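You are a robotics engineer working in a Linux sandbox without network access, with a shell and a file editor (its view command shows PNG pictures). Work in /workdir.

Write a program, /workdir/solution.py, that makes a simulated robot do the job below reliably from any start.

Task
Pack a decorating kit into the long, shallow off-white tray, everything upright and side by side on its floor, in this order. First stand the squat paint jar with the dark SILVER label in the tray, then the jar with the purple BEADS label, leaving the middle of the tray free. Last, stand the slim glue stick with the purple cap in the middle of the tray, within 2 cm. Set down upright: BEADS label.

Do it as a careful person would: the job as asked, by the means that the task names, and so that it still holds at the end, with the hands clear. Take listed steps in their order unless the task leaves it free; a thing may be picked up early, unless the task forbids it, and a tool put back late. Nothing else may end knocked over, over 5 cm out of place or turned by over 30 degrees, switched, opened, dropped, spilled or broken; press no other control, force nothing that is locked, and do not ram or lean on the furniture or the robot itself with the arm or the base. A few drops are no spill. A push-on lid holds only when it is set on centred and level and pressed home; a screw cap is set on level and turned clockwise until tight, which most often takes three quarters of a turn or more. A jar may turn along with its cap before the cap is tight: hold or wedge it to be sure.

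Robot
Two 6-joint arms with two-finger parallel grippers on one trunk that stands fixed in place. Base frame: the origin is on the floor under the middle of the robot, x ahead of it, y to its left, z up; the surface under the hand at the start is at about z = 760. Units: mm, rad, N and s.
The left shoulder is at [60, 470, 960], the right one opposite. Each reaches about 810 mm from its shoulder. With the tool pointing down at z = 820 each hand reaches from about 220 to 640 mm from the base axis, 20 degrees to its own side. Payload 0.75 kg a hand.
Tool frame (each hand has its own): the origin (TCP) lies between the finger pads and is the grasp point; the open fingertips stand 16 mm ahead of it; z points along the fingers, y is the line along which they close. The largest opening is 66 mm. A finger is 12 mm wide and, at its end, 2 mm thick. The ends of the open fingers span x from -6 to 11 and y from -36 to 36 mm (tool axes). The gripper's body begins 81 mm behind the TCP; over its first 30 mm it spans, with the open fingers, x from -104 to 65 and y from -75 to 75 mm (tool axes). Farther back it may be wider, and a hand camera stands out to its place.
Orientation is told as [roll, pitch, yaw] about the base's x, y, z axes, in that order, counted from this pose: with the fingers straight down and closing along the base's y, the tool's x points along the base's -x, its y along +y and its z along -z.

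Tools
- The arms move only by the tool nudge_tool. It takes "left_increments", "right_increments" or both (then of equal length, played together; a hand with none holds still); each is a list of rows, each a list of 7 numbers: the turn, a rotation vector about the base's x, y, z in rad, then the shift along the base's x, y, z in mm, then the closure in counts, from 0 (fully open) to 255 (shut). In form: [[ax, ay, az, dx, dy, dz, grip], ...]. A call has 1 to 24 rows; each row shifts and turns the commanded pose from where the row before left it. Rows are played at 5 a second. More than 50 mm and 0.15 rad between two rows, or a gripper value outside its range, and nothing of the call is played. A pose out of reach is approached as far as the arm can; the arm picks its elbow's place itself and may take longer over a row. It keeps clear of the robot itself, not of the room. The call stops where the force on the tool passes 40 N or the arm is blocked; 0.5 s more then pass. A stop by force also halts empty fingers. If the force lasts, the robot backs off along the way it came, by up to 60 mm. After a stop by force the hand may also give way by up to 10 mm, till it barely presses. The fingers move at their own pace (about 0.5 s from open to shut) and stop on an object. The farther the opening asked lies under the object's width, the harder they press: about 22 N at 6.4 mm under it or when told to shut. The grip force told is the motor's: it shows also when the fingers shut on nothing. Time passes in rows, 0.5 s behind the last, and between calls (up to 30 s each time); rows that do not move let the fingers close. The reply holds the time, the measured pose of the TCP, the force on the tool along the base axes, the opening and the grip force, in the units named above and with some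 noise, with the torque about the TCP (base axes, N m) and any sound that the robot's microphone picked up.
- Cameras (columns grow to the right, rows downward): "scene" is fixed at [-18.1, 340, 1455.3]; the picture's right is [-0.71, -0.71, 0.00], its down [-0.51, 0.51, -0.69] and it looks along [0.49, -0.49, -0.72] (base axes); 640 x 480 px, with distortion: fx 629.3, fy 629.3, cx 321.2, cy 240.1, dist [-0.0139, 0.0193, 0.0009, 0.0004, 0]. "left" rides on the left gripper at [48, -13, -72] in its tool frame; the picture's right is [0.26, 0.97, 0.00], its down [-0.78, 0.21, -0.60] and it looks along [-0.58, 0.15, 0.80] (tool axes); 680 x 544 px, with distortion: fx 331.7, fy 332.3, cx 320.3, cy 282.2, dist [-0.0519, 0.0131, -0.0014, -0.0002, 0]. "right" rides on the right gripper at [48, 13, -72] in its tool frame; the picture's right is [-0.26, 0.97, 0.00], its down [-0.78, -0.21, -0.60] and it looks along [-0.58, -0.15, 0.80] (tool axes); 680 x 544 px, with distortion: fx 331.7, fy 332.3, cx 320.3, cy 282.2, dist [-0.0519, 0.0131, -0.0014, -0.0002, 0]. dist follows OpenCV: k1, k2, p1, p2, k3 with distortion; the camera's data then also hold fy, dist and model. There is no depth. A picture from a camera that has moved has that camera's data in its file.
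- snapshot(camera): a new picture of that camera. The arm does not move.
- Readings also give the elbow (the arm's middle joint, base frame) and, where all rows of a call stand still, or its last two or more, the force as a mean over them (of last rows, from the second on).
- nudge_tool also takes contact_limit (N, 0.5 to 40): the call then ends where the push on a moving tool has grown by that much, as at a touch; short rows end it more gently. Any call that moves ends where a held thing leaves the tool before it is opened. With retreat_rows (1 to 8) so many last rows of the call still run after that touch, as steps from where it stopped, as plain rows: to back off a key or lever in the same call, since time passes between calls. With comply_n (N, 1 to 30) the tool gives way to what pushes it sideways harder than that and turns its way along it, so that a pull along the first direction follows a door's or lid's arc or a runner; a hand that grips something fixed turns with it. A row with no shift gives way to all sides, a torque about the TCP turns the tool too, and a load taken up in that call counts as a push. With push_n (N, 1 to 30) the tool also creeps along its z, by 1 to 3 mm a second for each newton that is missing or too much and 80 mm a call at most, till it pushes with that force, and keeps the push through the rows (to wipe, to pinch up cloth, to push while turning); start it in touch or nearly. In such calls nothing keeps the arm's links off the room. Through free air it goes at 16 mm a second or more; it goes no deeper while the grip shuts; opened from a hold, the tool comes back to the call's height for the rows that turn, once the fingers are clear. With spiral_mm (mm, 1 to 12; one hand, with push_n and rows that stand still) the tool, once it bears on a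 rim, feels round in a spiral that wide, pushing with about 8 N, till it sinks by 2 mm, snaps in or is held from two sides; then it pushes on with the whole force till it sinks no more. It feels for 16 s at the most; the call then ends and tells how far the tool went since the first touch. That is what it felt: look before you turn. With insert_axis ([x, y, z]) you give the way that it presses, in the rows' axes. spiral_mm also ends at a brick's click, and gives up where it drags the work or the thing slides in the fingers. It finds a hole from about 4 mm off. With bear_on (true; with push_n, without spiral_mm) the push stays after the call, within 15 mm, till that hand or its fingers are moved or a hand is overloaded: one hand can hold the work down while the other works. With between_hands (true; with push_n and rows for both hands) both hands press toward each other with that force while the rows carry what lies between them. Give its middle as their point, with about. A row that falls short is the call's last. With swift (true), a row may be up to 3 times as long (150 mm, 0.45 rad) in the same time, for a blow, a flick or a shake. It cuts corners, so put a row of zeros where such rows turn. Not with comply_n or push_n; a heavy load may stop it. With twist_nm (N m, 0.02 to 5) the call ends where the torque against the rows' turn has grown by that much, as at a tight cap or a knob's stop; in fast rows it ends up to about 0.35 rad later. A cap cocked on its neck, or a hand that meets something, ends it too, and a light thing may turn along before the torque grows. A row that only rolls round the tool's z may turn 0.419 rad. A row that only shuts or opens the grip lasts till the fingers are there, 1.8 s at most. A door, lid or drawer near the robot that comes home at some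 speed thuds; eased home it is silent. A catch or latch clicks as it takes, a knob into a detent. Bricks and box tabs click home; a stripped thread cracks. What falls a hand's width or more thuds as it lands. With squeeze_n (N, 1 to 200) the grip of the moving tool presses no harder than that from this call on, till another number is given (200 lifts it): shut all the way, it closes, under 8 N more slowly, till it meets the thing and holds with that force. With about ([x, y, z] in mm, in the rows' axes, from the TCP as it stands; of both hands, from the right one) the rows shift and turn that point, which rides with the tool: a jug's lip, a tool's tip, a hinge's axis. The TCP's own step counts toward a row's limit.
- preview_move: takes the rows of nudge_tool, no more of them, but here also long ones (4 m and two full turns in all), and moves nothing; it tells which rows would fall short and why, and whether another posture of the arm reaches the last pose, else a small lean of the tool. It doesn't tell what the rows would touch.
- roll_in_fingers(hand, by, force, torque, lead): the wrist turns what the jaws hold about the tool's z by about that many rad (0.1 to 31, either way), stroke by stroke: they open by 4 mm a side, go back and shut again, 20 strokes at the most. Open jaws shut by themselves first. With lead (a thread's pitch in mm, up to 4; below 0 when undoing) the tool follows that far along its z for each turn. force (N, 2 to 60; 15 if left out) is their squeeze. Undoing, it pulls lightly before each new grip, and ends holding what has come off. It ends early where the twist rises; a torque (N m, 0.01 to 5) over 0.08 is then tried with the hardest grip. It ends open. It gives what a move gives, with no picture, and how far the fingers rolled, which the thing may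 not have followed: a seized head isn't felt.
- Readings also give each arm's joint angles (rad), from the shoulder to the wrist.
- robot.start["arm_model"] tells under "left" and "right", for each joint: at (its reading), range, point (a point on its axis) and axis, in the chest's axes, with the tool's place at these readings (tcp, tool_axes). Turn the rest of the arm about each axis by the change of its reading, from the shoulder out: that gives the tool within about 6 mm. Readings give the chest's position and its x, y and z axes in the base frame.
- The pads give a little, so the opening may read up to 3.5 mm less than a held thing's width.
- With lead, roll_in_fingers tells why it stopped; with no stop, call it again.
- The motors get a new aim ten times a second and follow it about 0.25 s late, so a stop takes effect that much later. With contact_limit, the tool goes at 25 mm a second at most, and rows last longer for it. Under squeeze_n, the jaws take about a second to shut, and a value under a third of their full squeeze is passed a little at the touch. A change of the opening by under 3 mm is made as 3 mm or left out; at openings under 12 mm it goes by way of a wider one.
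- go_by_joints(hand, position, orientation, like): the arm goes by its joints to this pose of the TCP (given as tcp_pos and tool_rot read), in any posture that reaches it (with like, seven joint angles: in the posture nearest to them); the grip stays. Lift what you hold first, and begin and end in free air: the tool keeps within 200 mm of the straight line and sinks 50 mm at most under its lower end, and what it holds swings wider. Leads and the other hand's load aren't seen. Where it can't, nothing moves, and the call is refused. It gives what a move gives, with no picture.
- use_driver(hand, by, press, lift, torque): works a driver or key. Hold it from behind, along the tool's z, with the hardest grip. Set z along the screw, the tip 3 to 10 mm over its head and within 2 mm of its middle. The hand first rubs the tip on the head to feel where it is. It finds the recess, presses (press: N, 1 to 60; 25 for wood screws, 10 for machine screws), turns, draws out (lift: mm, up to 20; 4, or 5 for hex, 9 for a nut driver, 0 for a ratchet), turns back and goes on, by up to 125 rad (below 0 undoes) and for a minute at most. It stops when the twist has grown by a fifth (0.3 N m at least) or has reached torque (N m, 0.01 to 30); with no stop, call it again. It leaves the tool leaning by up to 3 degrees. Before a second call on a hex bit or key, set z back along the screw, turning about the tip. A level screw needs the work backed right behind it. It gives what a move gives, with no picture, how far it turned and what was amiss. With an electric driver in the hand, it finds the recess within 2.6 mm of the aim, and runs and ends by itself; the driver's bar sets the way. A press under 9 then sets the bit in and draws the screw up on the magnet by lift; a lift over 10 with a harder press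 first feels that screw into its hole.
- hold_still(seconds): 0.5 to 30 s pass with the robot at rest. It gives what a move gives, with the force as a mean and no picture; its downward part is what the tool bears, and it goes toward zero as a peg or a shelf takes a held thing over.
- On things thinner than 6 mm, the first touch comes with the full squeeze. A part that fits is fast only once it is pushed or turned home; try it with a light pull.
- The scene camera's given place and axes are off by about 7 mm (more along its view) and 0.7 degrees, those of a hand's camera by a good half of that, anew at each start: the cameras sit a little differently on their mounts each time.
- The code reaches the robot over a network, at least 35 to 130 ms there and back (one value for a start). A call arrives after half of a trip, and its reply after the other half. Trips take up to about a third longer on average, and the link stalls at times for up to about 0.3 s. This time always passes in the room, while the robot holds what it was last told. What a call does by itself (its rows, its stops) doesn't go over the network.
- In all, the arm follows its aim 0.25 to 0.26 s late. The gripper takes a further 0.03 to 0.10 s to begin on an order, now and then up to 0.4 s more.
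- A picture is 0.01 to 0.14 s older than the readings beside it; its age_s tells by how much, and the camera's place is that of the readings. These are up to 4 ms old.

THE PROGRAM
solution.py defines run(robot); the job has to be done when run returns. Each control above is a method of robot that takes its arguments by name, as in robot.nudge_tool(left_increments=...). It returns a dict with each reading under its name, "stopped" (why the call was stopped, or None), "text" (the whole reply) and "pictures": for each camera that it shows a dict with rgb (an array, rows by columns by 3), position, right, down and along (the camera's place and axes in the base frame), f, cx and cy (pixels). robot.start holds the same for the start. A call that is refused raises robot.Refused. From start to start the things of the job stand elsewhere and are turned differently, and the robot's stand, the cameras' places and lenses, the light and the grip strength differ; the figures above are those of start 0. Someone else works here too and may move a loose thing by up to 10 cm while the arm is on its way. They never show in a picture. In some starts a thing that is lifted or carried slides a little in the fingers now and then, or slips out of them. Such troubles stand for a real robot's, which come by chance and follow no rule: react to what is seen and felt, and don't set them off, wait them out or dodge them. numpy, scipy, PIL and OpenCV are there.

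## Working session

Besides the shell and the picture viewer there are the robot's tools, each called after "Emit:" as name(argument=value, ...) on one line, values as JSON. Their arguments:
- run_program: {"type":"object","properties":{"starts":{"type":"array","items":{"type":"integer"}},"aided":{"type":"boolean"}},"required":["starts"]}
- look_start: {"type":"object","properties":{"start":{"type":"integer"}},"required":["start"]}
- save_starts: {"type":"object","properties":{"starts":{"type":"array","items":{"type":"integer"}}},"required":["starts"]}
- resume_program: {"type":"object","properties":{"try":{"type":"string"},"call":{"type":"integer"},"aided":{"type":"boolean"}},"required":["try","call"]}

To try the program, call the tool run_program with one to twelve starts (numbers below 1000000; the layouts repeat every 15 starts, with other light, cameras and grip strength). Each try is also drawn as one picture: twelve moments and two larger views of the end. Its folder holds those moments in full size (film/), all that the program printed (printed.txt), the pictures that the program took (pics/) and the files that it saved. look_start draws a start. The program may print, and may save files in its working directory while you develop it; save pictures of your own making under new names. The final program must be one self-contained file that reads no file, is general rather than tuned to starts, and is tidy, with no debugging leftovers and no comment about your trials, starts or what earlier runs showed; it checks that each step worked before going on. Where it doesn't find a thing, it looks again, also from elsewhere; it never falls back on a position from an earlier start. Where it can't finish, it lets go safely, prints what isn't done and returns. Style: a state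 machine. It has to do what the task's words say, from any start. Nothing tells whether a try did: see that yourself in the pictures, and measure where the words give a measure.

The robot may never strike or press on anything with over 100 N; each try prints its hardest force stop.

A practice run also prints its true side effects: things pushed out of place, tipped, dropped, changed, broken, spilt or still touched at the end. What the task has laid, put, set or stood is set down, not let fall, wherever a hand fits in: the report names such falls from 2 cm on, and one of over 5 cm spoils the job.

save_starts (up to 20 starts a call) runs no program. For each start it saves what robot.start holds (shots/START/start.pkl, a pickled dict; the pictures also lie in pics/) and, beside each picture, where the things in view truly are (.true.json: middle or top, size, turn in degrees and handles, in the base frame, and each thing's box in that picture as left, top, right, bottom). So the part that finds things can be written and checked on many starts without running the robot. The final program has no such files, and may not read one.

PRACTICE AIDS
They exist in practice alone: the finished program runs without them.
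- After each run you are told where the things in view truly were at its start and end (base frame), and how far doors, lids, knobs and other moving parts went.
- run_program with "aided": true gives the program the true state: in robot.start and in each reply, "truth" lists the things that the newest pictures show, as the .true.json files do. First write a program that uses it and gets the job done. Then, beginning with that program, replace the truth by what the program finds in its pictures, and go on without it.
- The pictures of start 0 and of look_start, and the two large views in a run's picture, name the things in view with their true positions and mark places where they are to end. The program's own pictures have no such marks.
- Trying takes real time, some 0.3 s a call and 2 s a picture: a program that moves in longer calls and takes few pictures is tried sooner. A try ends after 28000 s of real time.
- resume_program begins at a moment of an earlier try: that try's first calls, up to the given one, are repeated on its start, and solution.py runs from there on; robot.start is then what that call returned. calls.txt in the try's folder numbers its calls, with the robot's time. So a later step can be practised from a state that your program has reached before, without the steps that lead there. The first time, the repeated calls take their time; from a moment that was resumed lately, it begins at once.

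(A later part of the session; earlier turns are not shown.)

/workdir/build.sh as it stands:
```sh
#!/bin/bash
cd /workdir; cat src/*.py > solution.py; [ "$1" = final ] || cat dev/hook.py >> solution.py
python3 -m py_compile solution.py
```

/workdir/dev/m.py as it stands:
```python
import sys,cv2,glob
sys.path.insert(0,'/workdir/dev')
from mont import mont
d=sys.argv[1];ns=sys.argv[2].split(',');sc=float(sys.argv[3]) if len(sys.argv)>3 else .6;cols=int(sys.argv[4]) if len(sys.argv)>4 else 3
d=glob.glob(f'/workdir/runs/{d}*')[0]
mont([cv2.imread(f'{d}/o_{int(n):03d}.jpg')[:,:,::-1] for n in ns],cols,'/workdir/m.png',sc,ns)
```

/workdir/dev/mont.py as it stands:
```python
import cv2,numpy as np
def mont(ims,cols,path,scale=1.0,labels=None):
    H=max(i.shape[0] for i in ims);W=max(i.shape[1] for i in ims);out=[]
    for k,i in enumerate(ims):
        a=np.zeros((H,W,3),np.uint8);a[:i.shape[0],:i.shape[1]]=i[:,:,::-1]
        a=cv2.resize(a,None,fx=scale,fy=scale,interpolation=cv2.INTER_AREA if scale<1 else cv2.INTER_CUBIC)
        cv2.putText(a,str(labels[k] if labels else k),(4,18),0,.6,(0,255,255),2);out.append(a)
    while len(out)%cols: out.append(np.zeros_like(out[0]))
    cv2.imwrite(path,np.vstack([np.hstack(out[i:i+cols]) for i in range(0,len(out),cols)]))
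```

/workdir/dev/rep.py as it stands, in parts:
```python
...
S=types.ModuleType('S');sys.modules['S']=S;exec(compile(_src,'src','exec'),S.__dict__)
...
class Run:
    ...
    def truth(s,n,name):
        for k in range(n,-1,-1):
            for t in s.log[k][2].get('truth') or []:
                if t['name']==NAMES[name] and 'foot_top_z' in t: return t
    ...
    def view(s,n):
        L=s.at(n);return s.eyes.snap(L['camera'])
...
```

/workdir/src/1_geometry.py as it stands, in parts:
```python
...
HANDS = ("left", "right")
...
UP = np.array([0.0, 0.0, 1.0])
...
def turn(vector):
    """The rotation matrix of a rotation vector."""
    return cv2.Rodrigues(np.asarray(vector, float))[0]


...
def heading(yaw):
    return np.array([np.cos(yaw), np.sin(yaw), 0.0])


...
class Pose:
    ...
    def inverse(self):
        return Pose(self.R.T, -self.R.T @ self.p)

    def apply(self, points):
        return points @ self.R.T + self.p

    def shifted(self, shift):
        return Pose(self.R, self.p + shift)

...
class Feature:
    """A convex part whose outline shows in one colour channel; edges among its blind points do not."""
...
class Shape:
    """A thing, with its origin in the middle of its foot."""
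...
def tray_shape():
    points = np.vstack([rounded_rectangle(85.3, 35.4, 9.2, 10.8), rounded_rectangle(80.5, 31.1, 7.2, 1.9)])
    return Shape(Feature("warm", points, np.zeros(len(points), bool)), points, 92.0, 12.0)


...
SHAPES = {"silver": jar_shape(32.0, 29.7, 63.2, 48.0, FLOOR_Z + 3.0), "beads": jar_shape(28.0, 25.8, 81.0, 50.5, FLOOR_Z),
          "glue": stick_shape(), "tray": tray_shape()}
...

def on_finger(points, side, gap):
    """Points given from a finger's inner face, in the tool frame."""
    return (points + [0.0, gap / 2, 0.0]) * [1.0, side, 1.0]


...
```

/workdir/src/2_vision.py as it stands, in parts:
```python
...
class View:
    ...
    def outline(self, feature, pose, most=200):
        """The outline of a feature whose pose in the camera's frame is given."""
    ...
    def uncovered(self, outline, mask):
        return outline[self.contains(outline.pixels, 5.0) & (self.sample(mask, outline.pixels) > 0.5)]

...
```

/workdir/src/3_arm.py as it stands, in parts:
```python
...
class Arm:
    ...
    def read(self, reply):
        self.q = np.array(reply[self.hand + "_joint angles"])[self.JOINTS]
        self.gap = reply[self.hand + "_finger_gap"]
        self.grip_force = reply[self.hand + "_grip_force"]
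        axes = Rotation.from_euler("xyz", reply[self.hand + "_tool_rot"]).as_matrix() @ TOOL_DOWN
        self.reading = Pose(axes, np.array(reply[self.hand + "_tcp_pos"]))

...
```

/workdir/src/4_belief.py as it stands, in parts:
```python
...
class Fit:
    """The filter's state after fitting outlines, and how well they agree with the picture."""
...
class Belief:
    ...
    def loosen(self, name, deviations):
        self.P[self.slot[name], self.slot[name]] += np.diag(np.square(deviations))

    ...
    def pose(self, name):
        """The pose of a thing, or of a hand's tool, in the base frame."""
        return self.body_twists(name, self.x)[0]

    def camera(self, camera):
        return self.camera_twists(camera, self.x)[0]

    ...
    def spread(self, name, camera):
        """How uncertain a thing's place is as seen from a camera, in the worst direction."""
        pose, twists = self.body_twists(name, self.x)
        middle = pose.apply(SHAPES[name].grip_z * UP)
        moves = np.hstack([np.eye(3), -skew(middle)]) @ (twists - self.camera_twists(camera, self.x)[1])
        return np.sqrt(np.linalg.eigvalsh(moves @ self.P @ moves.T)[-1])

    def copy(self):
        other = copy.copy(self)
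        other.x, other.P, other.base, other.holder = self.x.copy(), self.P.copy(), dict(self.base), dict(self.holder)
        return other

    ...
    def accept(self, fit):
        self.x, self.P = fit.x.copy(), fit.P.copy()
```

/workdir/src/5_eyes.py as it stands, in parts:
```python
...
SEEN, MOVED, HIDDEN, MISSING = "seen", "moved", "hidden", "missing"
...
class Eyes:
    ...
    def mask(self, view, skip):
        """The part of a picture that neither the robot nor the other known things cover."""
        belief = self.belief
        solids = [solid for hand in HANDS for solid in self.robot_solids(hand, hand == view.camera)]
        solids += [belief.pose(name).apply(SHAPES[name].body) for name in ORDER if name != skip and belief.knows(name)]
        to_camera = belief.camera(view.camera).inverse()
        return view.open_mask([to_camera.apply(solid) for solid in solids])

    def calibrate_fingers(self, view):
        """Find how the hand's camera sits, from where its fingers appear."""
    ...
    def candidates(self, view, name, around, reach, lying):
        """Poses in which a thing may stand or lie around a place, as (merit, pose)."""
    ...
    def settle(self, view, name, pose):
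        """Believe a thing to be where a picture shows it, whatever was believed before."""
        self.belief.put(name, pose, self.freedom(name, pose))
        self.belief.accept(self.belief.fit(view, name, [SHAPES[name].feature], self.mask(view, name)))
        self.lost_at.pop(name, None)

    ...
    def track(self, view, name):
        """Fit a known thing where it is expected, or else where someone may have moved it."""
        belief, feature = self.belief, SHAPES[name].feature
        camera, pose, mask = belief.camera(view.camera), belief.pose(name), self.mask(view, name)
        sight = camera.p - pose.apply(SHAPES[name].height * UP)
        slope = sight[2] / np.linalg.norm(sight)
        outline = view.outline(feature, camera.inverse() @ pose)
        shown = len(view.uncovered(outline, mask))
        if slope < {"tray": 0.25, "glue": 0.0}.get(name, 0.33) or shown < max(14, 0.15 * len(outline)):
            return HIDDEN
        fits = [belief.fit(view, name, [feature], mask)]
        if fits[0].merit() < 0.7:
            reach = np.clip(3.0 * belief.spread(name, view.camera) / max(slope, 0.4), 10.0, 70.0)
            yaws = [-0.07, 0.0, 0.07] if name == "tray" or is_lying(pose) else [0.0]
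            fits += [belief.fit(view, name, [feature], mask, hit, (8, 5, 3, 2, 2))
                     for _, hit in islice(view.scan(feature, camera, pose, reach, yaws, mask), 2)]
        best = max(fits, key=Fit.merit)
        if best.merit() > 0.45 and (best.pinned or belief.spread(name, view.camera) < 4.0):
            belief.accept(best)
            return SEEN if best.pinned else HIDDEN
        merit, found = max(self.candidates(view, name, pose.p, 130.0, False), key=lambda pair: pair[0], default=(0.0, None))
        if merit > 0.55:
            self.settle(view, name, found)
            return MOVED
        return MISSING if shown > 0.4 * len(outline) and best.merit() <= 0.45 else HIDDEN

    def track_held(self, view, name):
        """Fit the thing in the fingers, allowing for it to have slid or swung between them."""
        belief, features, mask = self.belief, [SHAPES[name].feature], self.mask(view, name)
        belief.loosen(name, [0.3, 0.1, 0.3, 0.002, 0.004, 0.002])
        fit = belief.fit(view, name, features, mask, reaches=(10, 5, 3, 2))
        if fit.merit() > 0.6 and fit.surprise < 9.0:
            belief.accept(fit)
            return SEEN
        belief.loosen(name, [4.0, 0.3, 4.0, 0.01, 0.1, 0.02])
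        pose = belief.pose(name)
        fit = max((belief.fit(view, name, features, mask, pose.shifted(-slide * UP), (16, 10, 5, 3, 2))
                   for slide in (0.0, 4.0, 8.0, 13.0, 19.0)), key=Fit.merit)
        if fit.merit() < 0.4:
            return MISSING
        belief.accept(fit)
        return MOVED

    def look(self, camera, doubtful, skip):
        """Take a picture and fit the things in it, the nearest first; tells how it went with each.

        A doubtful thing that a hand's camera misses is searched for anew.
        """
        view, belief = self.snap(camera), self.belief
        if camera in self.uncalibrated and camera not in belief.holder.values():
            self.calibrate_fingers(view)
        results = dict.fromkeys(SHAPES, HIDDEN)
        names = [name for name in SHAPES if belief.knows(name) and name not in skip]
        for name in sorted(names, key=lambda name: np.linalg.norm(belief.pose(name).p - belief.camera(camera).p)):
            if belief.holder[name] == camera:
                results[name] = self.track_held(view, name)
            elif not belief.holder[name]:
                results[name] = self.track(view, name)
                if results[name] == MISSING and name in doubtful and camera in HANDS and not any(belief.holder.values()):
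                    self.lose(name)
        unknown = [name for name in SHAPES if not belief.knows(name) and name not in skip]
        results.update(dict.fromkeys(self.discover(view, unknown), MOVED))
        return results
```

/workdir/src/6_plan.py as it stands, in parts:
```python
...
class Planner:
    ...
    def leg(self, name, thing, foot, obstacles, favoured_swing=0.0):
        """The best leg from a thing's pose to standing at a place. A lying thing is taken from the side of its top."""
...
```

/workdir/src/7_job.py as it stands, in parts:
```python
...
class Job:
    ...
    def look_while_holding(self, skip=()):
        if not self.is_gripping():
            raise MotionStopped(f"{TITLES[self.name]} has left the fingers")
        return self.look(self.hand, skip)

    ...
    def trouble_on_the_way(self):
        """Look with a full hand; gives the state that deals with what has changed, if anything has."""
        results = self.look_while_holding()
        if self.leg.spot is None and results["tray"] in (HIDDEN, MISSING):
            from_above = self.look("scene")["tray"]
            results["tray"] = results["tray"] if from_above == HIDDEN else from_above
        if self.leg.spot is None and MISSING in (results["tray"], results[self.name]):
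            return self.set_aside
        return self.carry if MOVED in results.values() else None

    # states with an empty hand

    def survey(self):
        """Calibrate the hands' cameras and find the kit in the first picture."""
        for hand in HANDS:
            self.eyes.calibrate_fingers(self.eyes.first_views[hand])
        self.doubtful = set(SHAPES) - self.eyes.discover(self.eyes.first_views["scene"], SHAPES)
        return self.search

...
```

View /workdir/m.png

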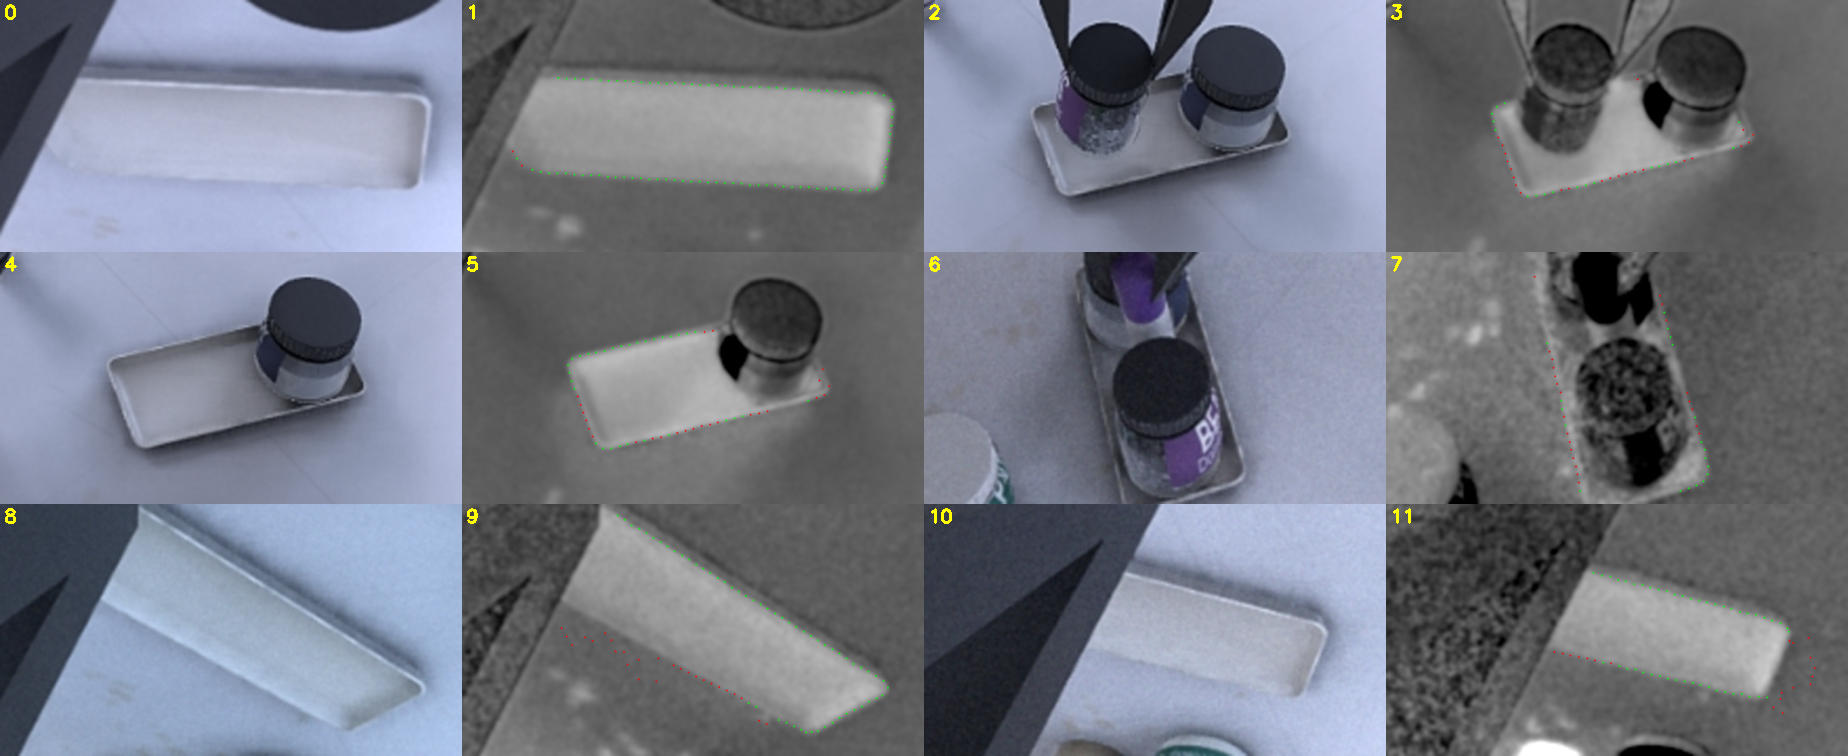

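```bash
cd /workdir && cat dev/t_find.py; cat > /tmp/b.py <<'EOF'
import sys;sys.path.insert(0,'/workdir/dev')
from rep import *
rr=S.rounded_rectangle
def F(*p): p=np.vstack(p);return S.Feature('warm',p,np.zeros(len(p),bool))
V={'cur':S.SHAPES['tray'].feature,'rim':F(rr(85.3,35.4,9.2,10.8)),'rim2':F(rr(85.3,35.4,9.2,11.8),rr(85,35,9,9.)),'rim3':F(rr(85.2,35.2,9.2,12.0))}
for d in ('011_start1','011_start4','011_start22'):
    R=Run(d);res={k:{'S':[],'H':[]} for k in V}
    for n,L in R.looks.items():
        if n>135 or 'tray' not in L['base'] or 'tray' in L['skip']: continue
        v=R.view(n);B=R.eyes.belief;m=R.eyes.mask(v,'tray');cam=B.camera(v.camera);pose=B.pose('tray')
        sight=cam.p-pose.p
        if sight[2]/np.linalg.norm(sight)<.25 or len(v.uncovered(v.outline(V['cur'],cam.inverse()@pose),m))<25: continue
        B.loosen('tray',[5,5,0,0,0,.05])
        for k,f in V.items(): 
            fit=B.fit(v,'tray',[f],m,reaches=(8,5,3,2,2));res[k]['S' if v.camera=='scene' else 'H'].append(fit.support)
    for k in V: print(d,k,*[f"{c} n{len(x)} mean{np.mean(x):.2f} p10 {np.percentile(x,10):.2f}" for c,x in res[k].items()])
EOF
OMP_NUM_THREADS=1 python3 /tmp/b.py
```

```text
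import sys,pickle,json,time,glob
exec(''.join(open(f).read() for f in sorted(glob.glob('/workdir/src/[1-5]*.py'))))
np.set_printoptions(precision=0,suppress=True,linewidth=200)
NAMES=dict(silver='silver paint jar',beads='bead jar',glue='glue stick',tray='emblem tray')
class Rb: Refused=KeyError
oc=Eyes.candidates;C={}
def cand(s,v,n,*a): C[n]=oc(s,v,n,*a);return C[n]
Eyes.candidates=cand
for i in map(int,sys.argv[1:]):
    s=pickle.load(open(f'/workdir/shots/{i}/start.pkl','rb'));rb=Rb();rb.start=s
    T={t['name']:np.array(t['centre']) for t in json.load(open(f'/workdir/shots/{i%15}/pics/000_scene.true.json'))['things'] if 'centre' in t}
    T.update({t['name']:np.array(t['centre']) for t in json.load(open(f'/workdir/shots/{i}/pics/000_scene.true.json'))['things'] if 'centre' in t})
    e=Eyes(rb,{h:Arm(rb,h) for h in HANDS});V=e.first_views;t=time.time();ok=[e.calibrate_fingers(V[h]) for h in HANDS];e.discover(V['scene'],list(SHAPES));B=e.belief
    out=f'{i}: {"" if all(ok) else ok}';bad=not all(ok)
    for n in SHAPES:
        g=[m for m,p in C[n] if flat_length(p.p-T[NAMES[n]])<40];f=[m for m,p in C[n] if flat_length(p.p-T[NAMES[n]])>=40]
        st='' if B.knows(n) and flat_length(B.pose(n).p-T[NAMES[n]])<40 else '!WRONG' if B.knows(n) else '!NONE'
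        out+=f' {n[0]}{max(g,default=0):.2f}/{max(f,default=0):.2f}{st}';bad|=bool(st) or max(f,default=0)>.47 or max(g,default=0)<.5
    if bad: print(out,f'{time.time()-t:.0f}s',flush=True)
011_start1 cur S n10 mean0.44 p10 0.36 H n43 mean0.76 p10 0.55
011_start1 rim S n10 mean0.44 p10 0.36 H n43 mean0.77 p10 0.46
011_start1 rim2 S n10 mean0.44 p10 0.38 H n43 mean0.61 p10 0.35
011_start1 rim3 S n10 mean0.43 p10 0.35 H n43 mean0.78 p10 0.63
011_start4 cur S n14 mean0.56 p10 0.47 H n35 mean0.75 p10 0.69
011_start4 rim S n14 mean0.56 p10 0.47 H n35 mean0.76 p10 0.55
011_start4 rim2 S n14 mean0.56 p10 0.46 H n35 mean0.51 p10 0.22
011_start4 rim3 S n14 mean0.55 p10 0.44 H n35 mean0.75 p10 0.58
011_start22 cur S n5 mean0.64 p10 0.57 H n26 mean0.61 p10 0.35
011_start22 rim S n5 mean0.64 p10 0.55 H n26 mean0.67 p10 0.32
011_start22 rim2 S n5 mean0.68 p10 0.60 H n26 mean0.56 p10 0.30
011_start22 rim3 S n5 mean0.62 p10 0.55 H n26 mean0.70 p10 0.41
```

```bash
cd /workdir && cat > /tmp/b.py <<'EOF'
import sys;sys.path.insert(0,'/workdir/dev')
from rep import *
rr=S.rounded_rectangle
def F(*p,bl=False): p=np.vstack(p);return S.Feature('warm',p,(p[:,2]<5)&bl)
V={'cur':S.SHAPES['tray'].feature,'blind':F(rr(85.3,35.4,9.2,10.8),rr(80.5,31.1,7.2,1.9),bl=True),'rim':F(rr(85.3,35.4,9.2,10.8)),'rim3':F(rr(85.2,35.2,9.2,12.0)),'blind3':F(rr(85.2,35.2,9.2,11.5),rr(80.5,31.1,7.2,1.9),bl=True)}
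for d in ('011_start1','011_start4','011_start22'):
    R=Run(d)
    for n,L in R.looks.items():
        if n>66 or 'tray' not in L['base'] or 'tray' in L['skip'] or L['camera']=='scene': continue
        v=R.view(n);B=R.eyes.belief;m=R.eyes.mask(v,'tray');cam=B.camera(v.camera);pose=B.pose('tray')
        sight=cam.p-pose.p;sl=sight[2]/np.linalg.norm(sight)
        if sl<.25 or len(v.uncovered(v.outline(V['cur'],cam.inverse()@pose),m))<25 or L['res']['silver']!='seen': continue
        (R.eyes.track_held if B.holder['silver'] else R.eyes.track)(v,'silver')
        B.loosen('tray',[8,8,0,0,0,.05]);x,P=B.x.copy(),B.P.copy()
        t,y=R.truth(n,'silver'),R.truth(n,'tray');dd=S.turn(-np.radians(y['yaw'])*S.UP)@(np.array(t['centre'])-y['centre'])
        dd*=np.sign(pose.R[:,0]@S.heading(np.radians(y['yaw'])));out=f'{d[4:]} {n} sl{sl:.2f}'
        for k,f in V.items():
            B.x,B.P=x.copy(),P.copy()
            fit=B.fit(v,'tray',[f],m,reaches=(12,8,5,3,2,2));B.accept(fit);e=B.pose('tray').inverse().apply(B.pose('silver').apply(30*S.UP))[:2]-dd[:2]
            out+=f' | {k} {fit.support:.2f}{"" if fit.pinned else "u"} {e[0]:5.1f}{e[1]:5.1f}'
        print(out)
EOF
OMP_NUM_THREADS=1 python3 /tmp/b.py
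```

```text
start1 3 sl0.66 | cur 0.65  -2.5  6.5 | blind 0.84  -1.3  1.0 | rim 0.79  -0.6  0.0 | rim3 0.77  -0.2 -1.2 | blind3 0.84  -1.2  0.5
start1 5 sl0.62 | cur 0.55  -3.2  8.7 | blind 0.81  -1.8  4.1 | rim 0.68  -1.9  2.4 | rim3 0.69  -1.9  0.9 | blind3 0.81  -1.9  3.6
start1 7 sl0.56 | cur 0.45  -3.1  9.9 | blind 0.81  -1.8  5.6 | rim 0.55  -1.6  3.0 | rim3 0.56  -1.5  1.4 | blind3 0.80  -1.9  4.9
start1 9 sl0.51 | cur 0.14  -2.5 10.3 | blind 0.85  -1.6  2.8 | rim 0.77  -1.1  1.8 | rim3 0.74  -0.7  0.3 | blind3 0.84  -1.5  2.1
start1 11 sl0.66 | cur 0.31  -1.9  4.2 | blind 0.79  -0.8  1.4 | rim 0.80  -0.7  1.2 | rim3 0.80  -0.7 -0.2 | blind3 0.85  -0.9  0.8
start1 13 sl0.61 | cur 0.13  -1.9  5.5 | blind 0.84  -0.6  1.3 | rim 0.84  -0.8  1.2 | rim3 0.84  -0.7 -0.3 | blind3 0.88  -0.7  0.6
start1 15 sl0.55 | cur 0.85  -1.2  0.7 | blind 0.93  -0.6  0.7 | rim 0.94  -1.0  0.8 | rim3 0.93  -0.8 -0.9 | blind3 0.90  -0.6  0.2
start1 17 sl0.49 | cur 0.81  -0.6  0.9 | blind 0.88  -0.8  1.4 | rim 0.90  -1.4  1.3 | rim3 0.89  -1.3 -0.9 | blind3 0.89  -0.8  0.3
start1 19 sl0.49 | cur 0.85  -0.2  0.2 | blind 0.87  -0.3  0.5 | rim 0.93  -0.5  0.6 | rim3 0.92  -0.4 -1.5 | blind3 0.88  -0.3 -0.8
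start1 22 sl0.57 | cur 0.94   0.4 -0.4 | blind 0.97   0.4  0.2 | rim 0.96   0.5 -0.2 | rim3 0.97   0.5 -1.9 | blind3 0.97   0.4 -0.8
start1 24 sl0.88 | cur 0.84  -0.4 -0.0 | blind 0.84  -0.4 -0.0 | rim 0.84  -0.4 -0.0 | rim3 0.91  -0.4 -0.2 | blind3 0.91  -0.4 -0.2
start1 26 sl0.85 | cur 0.87  -0.2  0.3 | blind 0.87  -0.2  0.3 | rim 0.87  -0.2  0.3 | rim3 0.78  -0.2 -0.0 | blind3 0.83  -0.2  0.0
start1 28 sl0.85 | cur 0.88   0.5  0.4 | blind 0.88   0.5  0.4 | rim 0.88   0.5  0.4 | rim3 0.69   0.3  0.0 | blind3 0.82   0.4  0.1
start1 34 sl0.90 | cur 0.95  -0.2  1.1 | blind 0.95  -0.2  1.1 | rim 0.95  -0.2  1.1 | rim3 0.95  -0.2  0.7 | blind3 0.95  -0.2  0.8
start1 64 sl0.66 | cur 0.65   1.2  0.4 | blind 0.80   0.8  0.8 | rim 0.80   0.7  0.3 | rim3 0.81   1.0 -0.6 | blind3 0.80   1.2  0.3
start1 66 sl0.61 | cur 0.49   1.3  0.4 | blind 0.70   1.1  0.6 | rim 0.82   1.2  0.9 | rim3 0.79   1.8 -0.2 | blind3 0.68   1.4  0.2
start4 3 sl0.61 | cur 0.23  -6.8  5.8 | blind 0.74  -1.6 -4.2 | rim 0.80  -1.5 -2.1 | rim3 0.82  -0.8 -3.5 | blind3 0.71  -1.4 -4.7
start4 5 sl0.55 | cur 0.13u  -3.8  7.0 | blind 0.81   1.5 -4.0 | rim 0.82   0.9 -2.1 | rim3 0.83   1.9 -3.7 | blind3 0.81   2.0 -4.9
start4 7 sl0.49 | cur 0.25  14.2  7.3 | blind 0.86   1.6 -1.9 | rim 0.90   1.7 -1.3 | rim3 0.87   3.1 -3.4 | blind3 0.91   2.5 -3.4
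start4 10 sl0.43 | cur 0.78   2.1 -2.1 | blind 0.85   1.4 -1.7 | rim 0.86   1.8 -1.0 | rim3 0.81   3.5 -3.4 | blind3 0.81   2.3 -3.0
start4 12 sl0.43 | cur 0.74  -0.2 -1.4 | blind 0.85  -0.6 -0.5 | rim 0.95   0.2 -0.1 | rim3 0.93   2.0 -2.5 | blind3 0.83   0.2 -1.9
start4 15 sl0.52 | cur 0.90   1.6 -1.4 | blind 0.90   1.6 -1.4 | rim 0.89   1.7 -1.2 | rim3 0.89   2.8 -3.1 | blind3 0.89   2.4 -2.4
start4 22 sl0.67 | cur 0.82   0.2 -0.5 | blind 0.80   0.1 -0.4 | rim 0.82   0.2 -0.4 | rim3 0.74   0.1 -1.5 | blind3 0.76   0.2 -0.9
start4 24 sl0.63 | cur 0.86  -0.5 -0.4 | blind 0.85  -0.7 -0.4 | rim 0.85  -0.5 -0.2 | rim3 0.75  -0.5 -1.6 | blind3 0.82  -0.7 -1.1
start4 26 sl0.56 | cur 0.82  -0.5 -0.8 | blind 0.87  -0.6 -0.7 | rim 0.84  -0.5 -0.1 | rim3 0.81  -0.8 -1.9 | blind3 0.84  -0.6 -1.3
start4 35 sl0.67 | cur 0.87   0.6 -0.2 | blind 0.71   0.2 -0.7 | rim 0.43  -1.8 -7.0 | rim3 0.44  -0.3 -7.9 | blind3 0.81   0.9 -1.6
start4 37 sl0.82 | cur 0.87   0.2  1.3 | blind 0.87   0.2  1.3 | rim 0.87   0.2  1.3 | rim3 0.93   0.2  1.1 | blind3 0.93   0.2  1.1
start4 39 sl0.78 | cur 0.85  -0.2  1.2 | blind 0.85  -0.2  1.2 | rim 0.85  -0.2  1.2 | rim3 0.88  -0.2  0.9 | blind3 0.89  -0.1  1.0
start4 42 sl0.79 | cur 0.87   0.3  1.4 | blind 0.87   0.3  1.4 | rim 0.87   0.3  1.4 | rim3 0.86   0.3  0.9 | blind3 0.89   0.3  1.0
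start4 48 sl0.84 | cur 0.91  -0.1  0.0 | blind 0.91  -0.1  0.0 | rim 0.91  -0.1  0.0 | rim3 0.90  -0.1 -0.4 | blind3 0.84  -0.1 -0.4
start22 5 sl0.58 | cur 0.31  -0.9  9.7 | blind 0.89   0.5 -0.9 | rim 0.89   0.9 -1.5 | rim3 0.90   1.1 -3.0 | blind3 0.88   0.8 -1.7
start22 7 sl0.52 | cur 0.06u  -1.4  9.3 | blind 0.78   1.8 -3.5 | rim 0.81   1.4 -2.4 | rim3 0.81   1.4 -4.3 | blind3 0.76   1.8 -4.2
start22 9 sl0.47 | cur 0.05u  -4.8 11.2 | blind 0.77   0.7  2.5 | rim 0.81   1.2  0.9 | rim3 0.83   1.4 -1.3 | blind3 0.79   1.1  0.2
start22 11 sl0.40 | cur 0.02u -11.8 13.6 | blind 0.87   0.9  0.3 | rim 0.90   1.2  0.1 | rim3 0.91   1.4 -2.6 | blind3 0.89   1.0 -1.5
start22 13 sl0.41 | cur 0.69   0.5  0.3 | blind 0.80   1.2  0.4 | rim 0.89   2.2  0.4 | rim3 0.91   2.3 -2.4 | blind3 0.82   1.3 -1.2
start22 16 sl0.49 | cur 0.74   3.5  0.4 | blind 0.82   3.1  1.1 | rim 0.77   3.3  0.1 | rim3 0.78   3.3 -1.9 | blind3 0.82   3.0 -0.1
start22 18 sl0.89 | cur 0.62  -0.2 -0.5 | blind 0.62  -0.2 -0.5 | rim 0.62  -0.2 -0.5 | rim3 0.68  -0.1 -0.7 | blind3 0.68  -0.1 -0.7
start22 20 sl0.88 | cur 0.76  -0.2  0.1 | blind 0.76  -0.2  0.1 | rim 0.76  -0.2  0.1 | rim3 0.74  -0.0 -0.3 | blind3 0.78  -0.1 -0.2
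start22 22 sl0.88 | cur 0.80  -0.2  0.7 | blind 0.80  -0.2  0.7 | rim 0.80  -0.2  0.7 | rim3 0.78   0.0  0.3 | blind3 0.82  -0.0  0.3
start22 28 sl0.91 | cur 0.66   0.1 -0.7 | blind 0.66   0.1 -0.7 | rim 0.66   0.1 -0.7 | rim3 0.69   0.1 -1.1 | blind3 0.70   0.1 -1.0
start22 43 sl0.87 | cur 0.87   0.6 -0.8 | blind 0.87   0.6 -0.8 | rim 0.87   0.6 -0.8 | rim3 0.83   0.4 -1.3 | blind3 0.89   0.5 -1.1
start22 45 sl0.85 | cur 0.84   0.3 -0.7 | blind 0.84   0.3 -0.7 | rim 0.84   0.3 -0.7 | rim3 0.80   0.2 -1.2 | blind3 0.86   0.2 -1.1
start22 47 sl0.86 | cur 0.91   0.3 -0.4 | blind 0.91   0.3 -0.4 | rim 0.91   0.3 -0.4 | rim3 0.87   0.2 -0.9 | blind3 0.93   0.3 -0.8
start22 53 sl0.89 | cur 0.83   0.1 -0.3 | blind 0.83   0.1 -0.3 | rim 0.83   0.1 -0.3 | rim3 0.86   0.4 -0.9 | blind3 0.88   0.3 -0.7
```

```bash
cd /workdir && python3 - <<'EOF'
s=open('src/1_geometry.py').read()
s=s.replace('''    return Shape(Feature("warm", points, np.zeros(len(points), bool)), points, 92.0, 12.0)''','''    return Shape(Feature("warm", points, points[:, 2] < 5.0), points, 92.0, 12.0)''')
open('src/1_geometry.py','w').write(s)
s=open('dev/t_find.py').read()
s=s.replace("ok=[e.calibrate_fingers(V[h]) for h in HANDS];","[e.calibrate_fingers(V[h]) for h in HANDS];ok=[h not in e.uncalibrated for h in HANDS];")
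open('dev/t_find.py','w').write(s)
EOF
(OMP_NUM_THREADS=1 python3 dev/t_find.py $(seq 0 29) > /tmp/f1.txt 2>&1 &) ; grep -E "#(50|63|69|12[0-9]|15[0-9]|215|302) look" runs/011_start4/dbg.txt | cut -c1-220; python3 dev/m.py 011_start4 50,63,69,119,121,123,125,215 0.7 4
```

```text
   #50 look l s:miss(0.43/11/2) b:seen(0.93/45/0) g:seen(0.85/57/1) t:seen(0.60/28/0)  inhand[  3.3  -1.6 100.3] gap66.1 intray[-223.8   37.3    0. ] tilt0.0  TRUE[-224.1   36.5] z0 t0 tray[594.0, 97.0],-127,t0 
   #63 look l s:seen(0.80/28/4) b:move(0.55/32/1)  inhand[ 2.  -0.2 -2. ] gap50.5 intray[48.3  4.2 27.8] tilt0.4  TRUE[49.   3.1] z27 t1 tray[594.0, 97.0],-127,t0 
   #69 look l b:miss(0.40/23/0) t:seen(0.89/52/0)  inhand[ 2.1 -0.2 -2.1] gap50.5 intray[ 15.6 135.7  41.8] tilt0.8  TRUE[ 15.5 135.6] z41 t1 tray[594.0, 97.0],-127,t0 
   #120 look S s:seen(0.91/22/0) b:move(0.68/10/0) t:seen(0.50/19/0)  inhand[ 1.1 -0.1 -0.7] gap23.2 intray[-148.5   84.1   42.4] tilt2.4  TRUE[-149.4   85.3] z42 t3 tray[594.0, 97.0],-127,t0 
   #121 look l s:miss(0.44/21/1) g:seen(0.89/69/1) t:seen(0.89/32/1)  inhand[ 1.3 -0.2 -0.7] gap23.2 intray[-148.7   82.7   42.8] tilt3.2  TRUE[-149.4   85.3] z42 t3 tray[594.0, 97.0],-127,t0 
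   #123 look l s:seen(0.87/57/1) g:move(0.59/35/1)  inhand[ 2.3 -0.1 -2.1] gap23.2 intray[ 8.8 63.3 31. ] tilt4.5  TRUE[ 5.7 65.6] z30 t2 tray[594.0, 97.0],-127,t0 
   #124 look S s:seen(0.93/22/0) b:seen(0.77/11/0) t:seen(0.52/20/0)  inhand[ 2.3 -0.1 -2.1] gap23.2 intray[ 8.8 63.2 31. ] tilt4.5  TRUE[ 5.7 65.6] z30 t2 tray[594.0, 97.0],-127,t0 
   #126 look l s:seen(0.92/60/1) g:seen(0.77/42/3)  inhand[ 2.  -0.1 -1.3] gap23.2 intray[ 6.  65.5 30.5] tilt1.5  TRUE[ 4.9 65. ] z30 t4 tray[594.0, 97.0],-127,t0 
   #127 look S s:seen(0.93/22/0) b:seen(0.76/11/0) t:seen(0.48/19/0)  inhand[ 2.  -0.1 -1.3] gap23.2 intray[ 6.  65.5 30.5] tilt1.5  TRUE[ 4.9 65. ] z30 t4 tray[594.0, 97.0],-127,t0 
   #129 look l b:seen(0.93/17/1) g:seen(0.73/36/1)  inhand[ 1.8 -0.2 -0.9] gap23.2 intray[ 7.9  0.4 27. ] tilt1.5  TRUE[ 6.4 -0.2] z27 t3 tray[594.0, 97.0],-127,t0 
   #150 look l g:seen(0.89/53/1) t:hidd(0.57/48/1)  inhand[-0.4 -0.1 -0.8] gap23.2 intray[  9.8 106.    0. ] tilt0.7  TRUE[ 10.  106.4] z0 t0 tray[594.0, 97.0],-127,t0 
   #152 look S s:seen(0.91/22/0) b:seen(0.69/9/0) t:seen(0.49/20/0)  inhand[-0.4 -0.1 -0.8] gap23.2 intray[  9.  104.2  29.8] tilt0.8  TRUE[  9.  104.4] z30 t0 tray[594.0, 97.0],-127,t0 
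   #153 look l s:seen(0.84/47/1) g:move(0.60/36/0) t:seen(0.79/54/0)  inhand[-0.4 -0.2 -0.8] gap23.2 intray[  8.9 104.7  30.3] tilt0.5  TRUE[  9.  104.4] z30 t0 tray[594.0, 97.0],-127,t0 
   #155 look l s:seen(0.88/57/0) g:seen(0.67/38/0)  inhand[-0.4 -0.1 -0.8] gap23.2 intray[ 4.2 65.1 29.7] tilt1.0  TRUE[ 3.5 65.2] z30 t1 tray[594.0, 97.0],-127,t0 
   #156 look S s:seen(0.92/22/0) b:seen(0.77/11/0) t:seen(0.54/22/0)  inhand[-0.4 -0.1 -0.8] gap23.2 intray[ 4.2 65.1 29.7] tilt1.0  TRUE[ 3.5 65.2] z30 t1 tray[594.0, 97.0],-127,t0 
   #158 look l s:seen(0.87/28/0) b:seen(0.92/16/1) g:move(0.61/31/0)  inhand[-0.7 -0.2 -0.7] gap23.2 intray[ 4.2  3.2 30.5] tilt3.2  TRUE[ 7. -1.] z30 t1 tray[594.0, 97.0],-127,t0 
   #159 look S b:seen(0.64/9/0) t:miss(0.39/16/0)  inhand[-0.7 -0.2 -0.7] gap23.2 intray[ 4.2  3.2 30.5] tilt3.2  TRUE[ 7. -1.] z30 t1 tray[594.0, 97.0],-127,t0 
   #215 look l s:seen(0.84/57/0) g:miss(0.41/27/1)  inhand[ 0.3 -0.1  0.5] gap23.6 intray[ 7.7 62.7 33.8] tilt1.4  TRUE[ 7.3 61.8] z34 t1 tray[594.0, 97.0],-127,t0 
   #302 look l s:seen(0.83/56/2) g:miss(0.39/28/0)  inhand[ 0.2  0.1 -2.4] gap23.2 intray[ 4.9 62.8 32.3] tilt1.2  TRUE[ 4.5 62.2] z32 t2 tray[594.0, 97.0],-127,t0 [ WARN:0@0.012] global loadsave.cpp:275 findDecoder imread_('/workdir/runs/011_start4/o_119.jpg'): can't open/read file: check file path/integrity
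Traceback (most recent call last):
  File "/workdir/dev/m.py", line 6, in <module>
    mont([cv2.imread(f'{d}/o_{int(n):03d}.jpg')[:,:,::-1] for n in ns],cols,'/workdir/m.png',sc,ns)
          ~~~~~~~~~~~~~~~~~~~~~~~~~~~~~~~~~~~~~^^^^^^^^^^
TypeError: 'NoneType' object is not subscriptable
```

View /workdir/m.png

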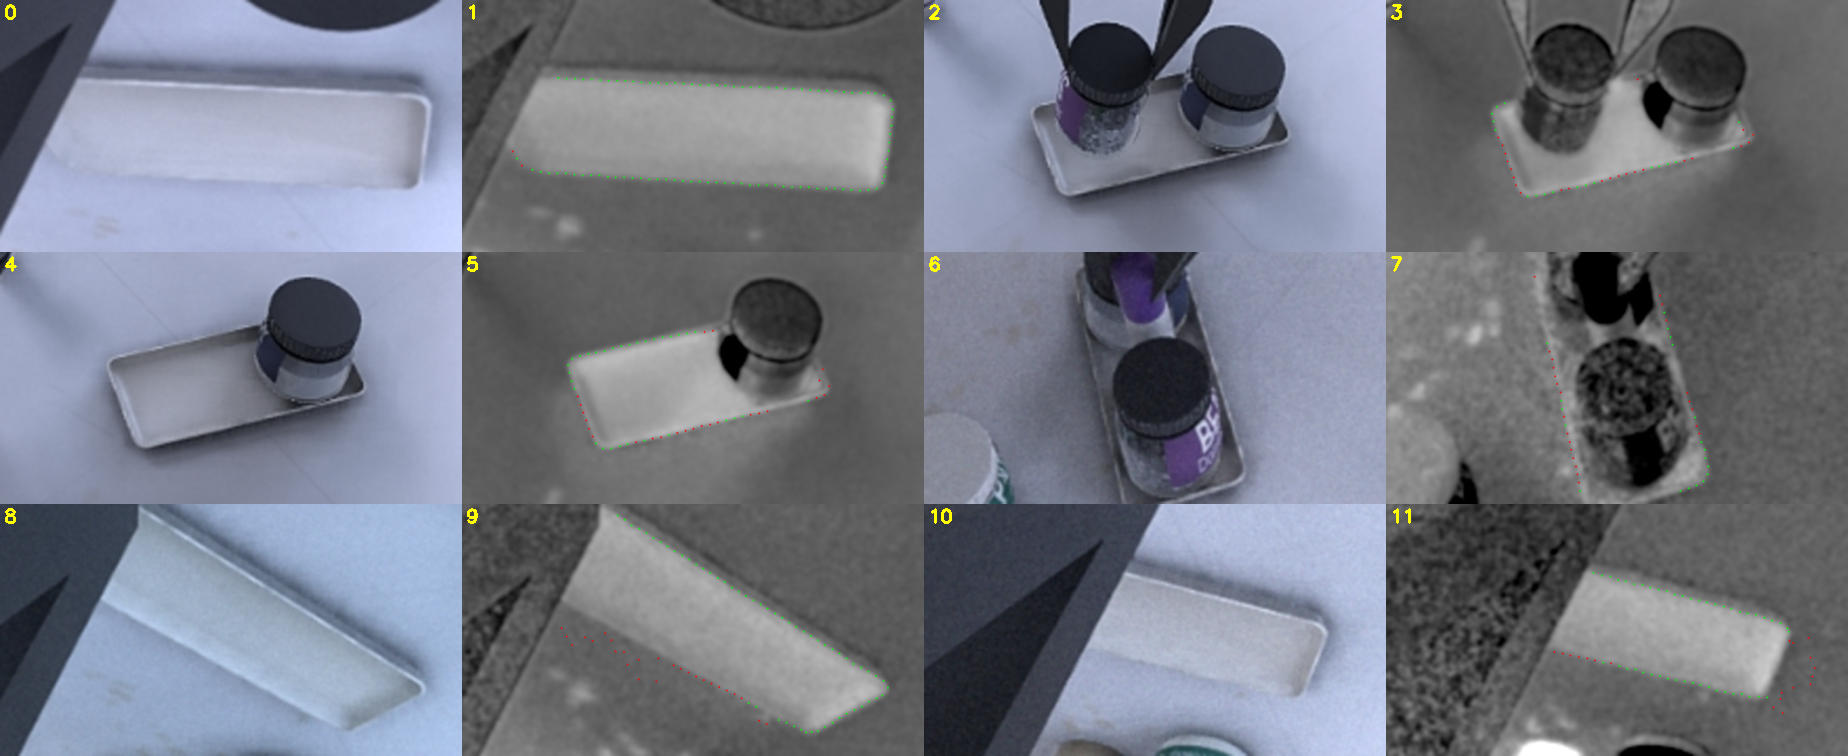

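```bash
cd /workdir && python3 dev/m.py 011_start4 50,63,69,121,123,129,158,215 0.7 4
```

```text
(no output)
```

View /workdir/m.png

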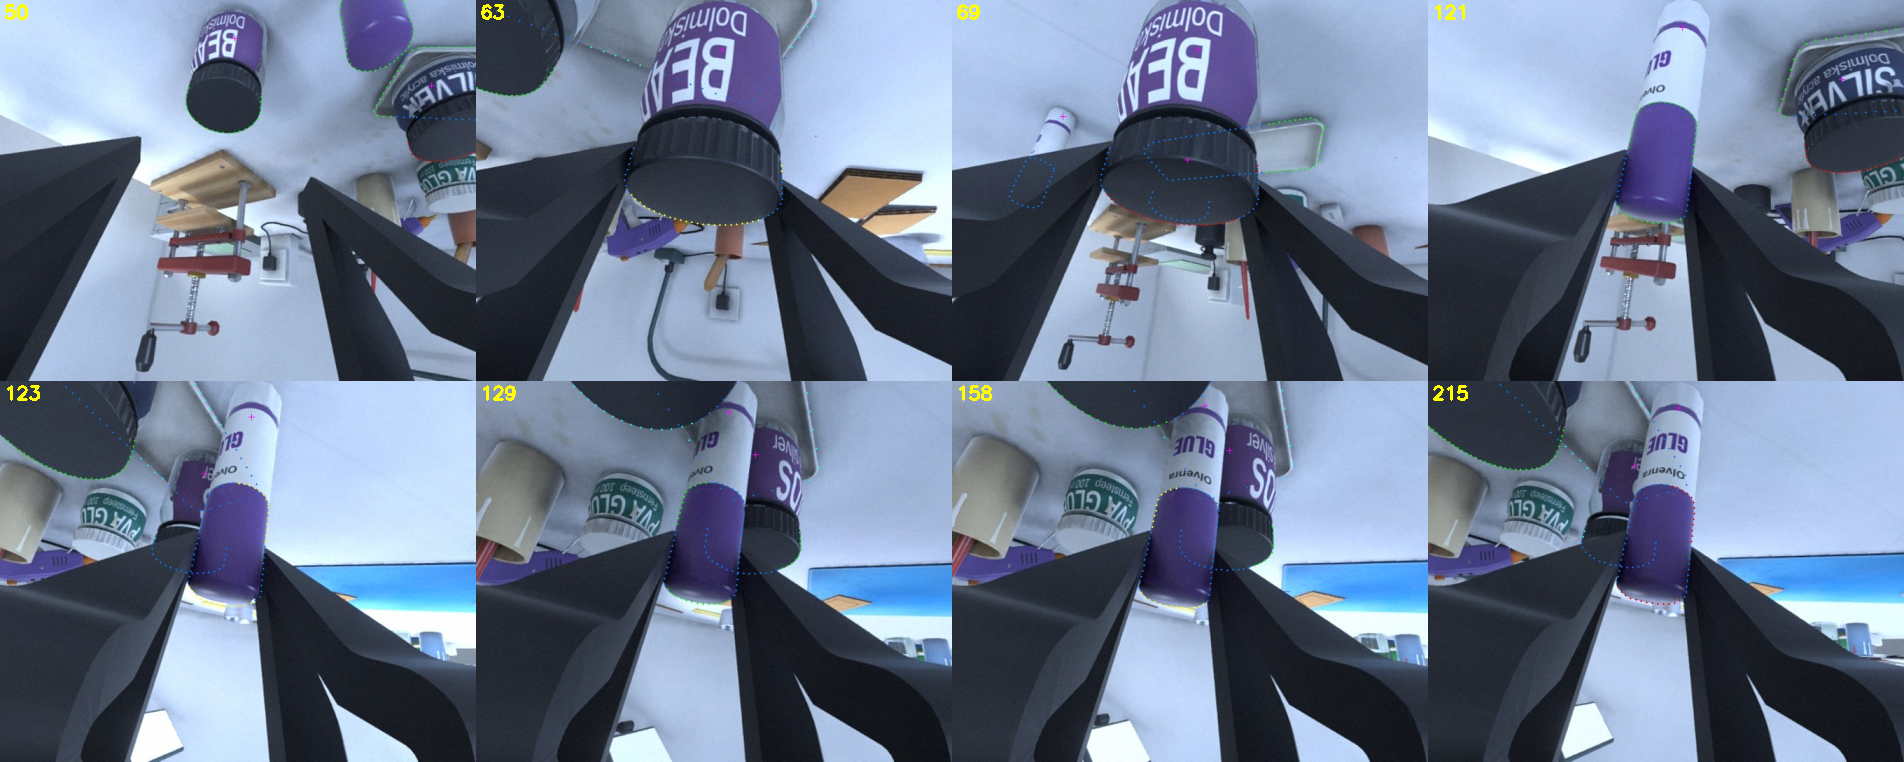

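```bash
cd /workdir && cat /tmp/f1.txt; python3 - <<'EOF'
s=open('src/5_eyes.py').read()
a=s.index('        best = max(fits, key=Fit.merit)\n');b=s.index('    def look(self')
s=s[:a]+'''        best = max(fits, key=Fit.merit)
        if best.merit() < 0.55:
            merit, found = max(self.candidates(view, name, pose.p, 130.0, False), key=lambda pair: pair[0], default=(0.0, None))
            if merit > max(0.5, best.merit() + 0.15):
                self.settle(view, name, found)
                return MOVED if displacement(name, pose, belief.pose(name)) > 8.0 else SEEN
        if best.merit() > 0.4 and (best.pinned or belief.spread(name, view.camera) < 4.0):
            belief.accept(best)
            return SEEN if best.pinned else HIDDEN
        return MISSING if shown > 0.4 * len(outline) and best.merit() < 0.25 else HIDDEN

    def track_held(self, view, name):
        """Fit the thing in the fingers, allowing for it to have slid or swung between them."""
        belief, features, mask = self.belief, [SHAPES[name].feature], self.mask(view, name)
        belief.loosen(name, [0.3, 0.1, 0.3, 0.002, 0.004, 0.002])
        pose, best = belief.pose(name), belief.fit(view, name, features, mask, reaches=(10, 5, 3, 2))
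        if best.merit() < 0.6 or best.surprise > 9.0:
            trial = belief.copy()
            trial.loosen(name, [4.0, 0.3, 4.0, 0.01, 0.1, 0.02])
            wide = max((trial.fit(view, name, features, mask, pose.shifted(-slide * UP), (16, 10, 5, 3, 2))
                        for slide in (0.0, 4.0, 8.0, 13.0, 19.0)), key=Fit.merit)
            if wide.merit() > best.merit() + 0.15 * (best.surprise < 9.0):
                best = wide
        if best.merit() < 0.25:
            return MISSING
        belief.accept(best)
        return MOVED if displacement(name, pose, belief.pose(name)) > 3.0 else SEEN

'''+s[b:]
open('src/5_eyes.py','w').write(s)
s=open('src/1_geometry.py').read()
s=s.replace('''def on_finger(points''','''def displacement(name, before, after):
    """How far a thing's body lies from where it lay, whichever way round it is turned."""
    a, b = (pose.apply(SHAPES[name].body) for pose in (before, after))
    return max(np.abs(a.min(axis=0) - b.min(axis=0)).max(), np.abs(a.max(axis=0) - b.max(axis=0)).max())


def on_finger(points''')
open('src/1_geometry.py','w').write(s)
s=open('src/7_job.py').read()
a=s.index('        results = self.look_while_holding()\n        if self.leg.spot is None and results["tray"]');b=s.index('    # states with an empty hand')
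s=s[:a]+'''        results = self.look_while_holding()
        if self.leg.spot is None and results["tray"] in (HIDDEN, MISSING):
            from_above = self.look("scene")["tray"]
            if from_above in (SEEN, MOVED):
                results["tray"] = from_above
        if self.leg.spot is None and MISSING in (results["tray"], results[self.name]):
            return self.set_aside
        return self.carry if MOVED in results.values() else None

'''+s[b:]
open('src/7_job.py','w').write(s)
EOF
./build.sh; sleep 100; cat /tmp/f1.txt
```

```text
0:  s0.92/0.42 b0.98/0.39 g0.83/0.00 t0.95/0.68 5s
0:  s0.92/0.42 b0.98/0.39 g0.83/0.00 t0.95/0.68 5s
5:  s0.97/0.40 b0.98/0.33 g0.86/0.30 t0.22/0.00!NONE 5s
14:  s0.98/0.00 b0.99/0.34 g0.95/0.00 t0.50/0.00 5s
15:  s0.97/0.00 b0.98/0.47 g0.84/0.00 t0.86/0.57 5s
22:  s0.00/0.00!NONE b0.98/0.29 g0.75/0.00 t0.00/0.42!WRONG 5s
```

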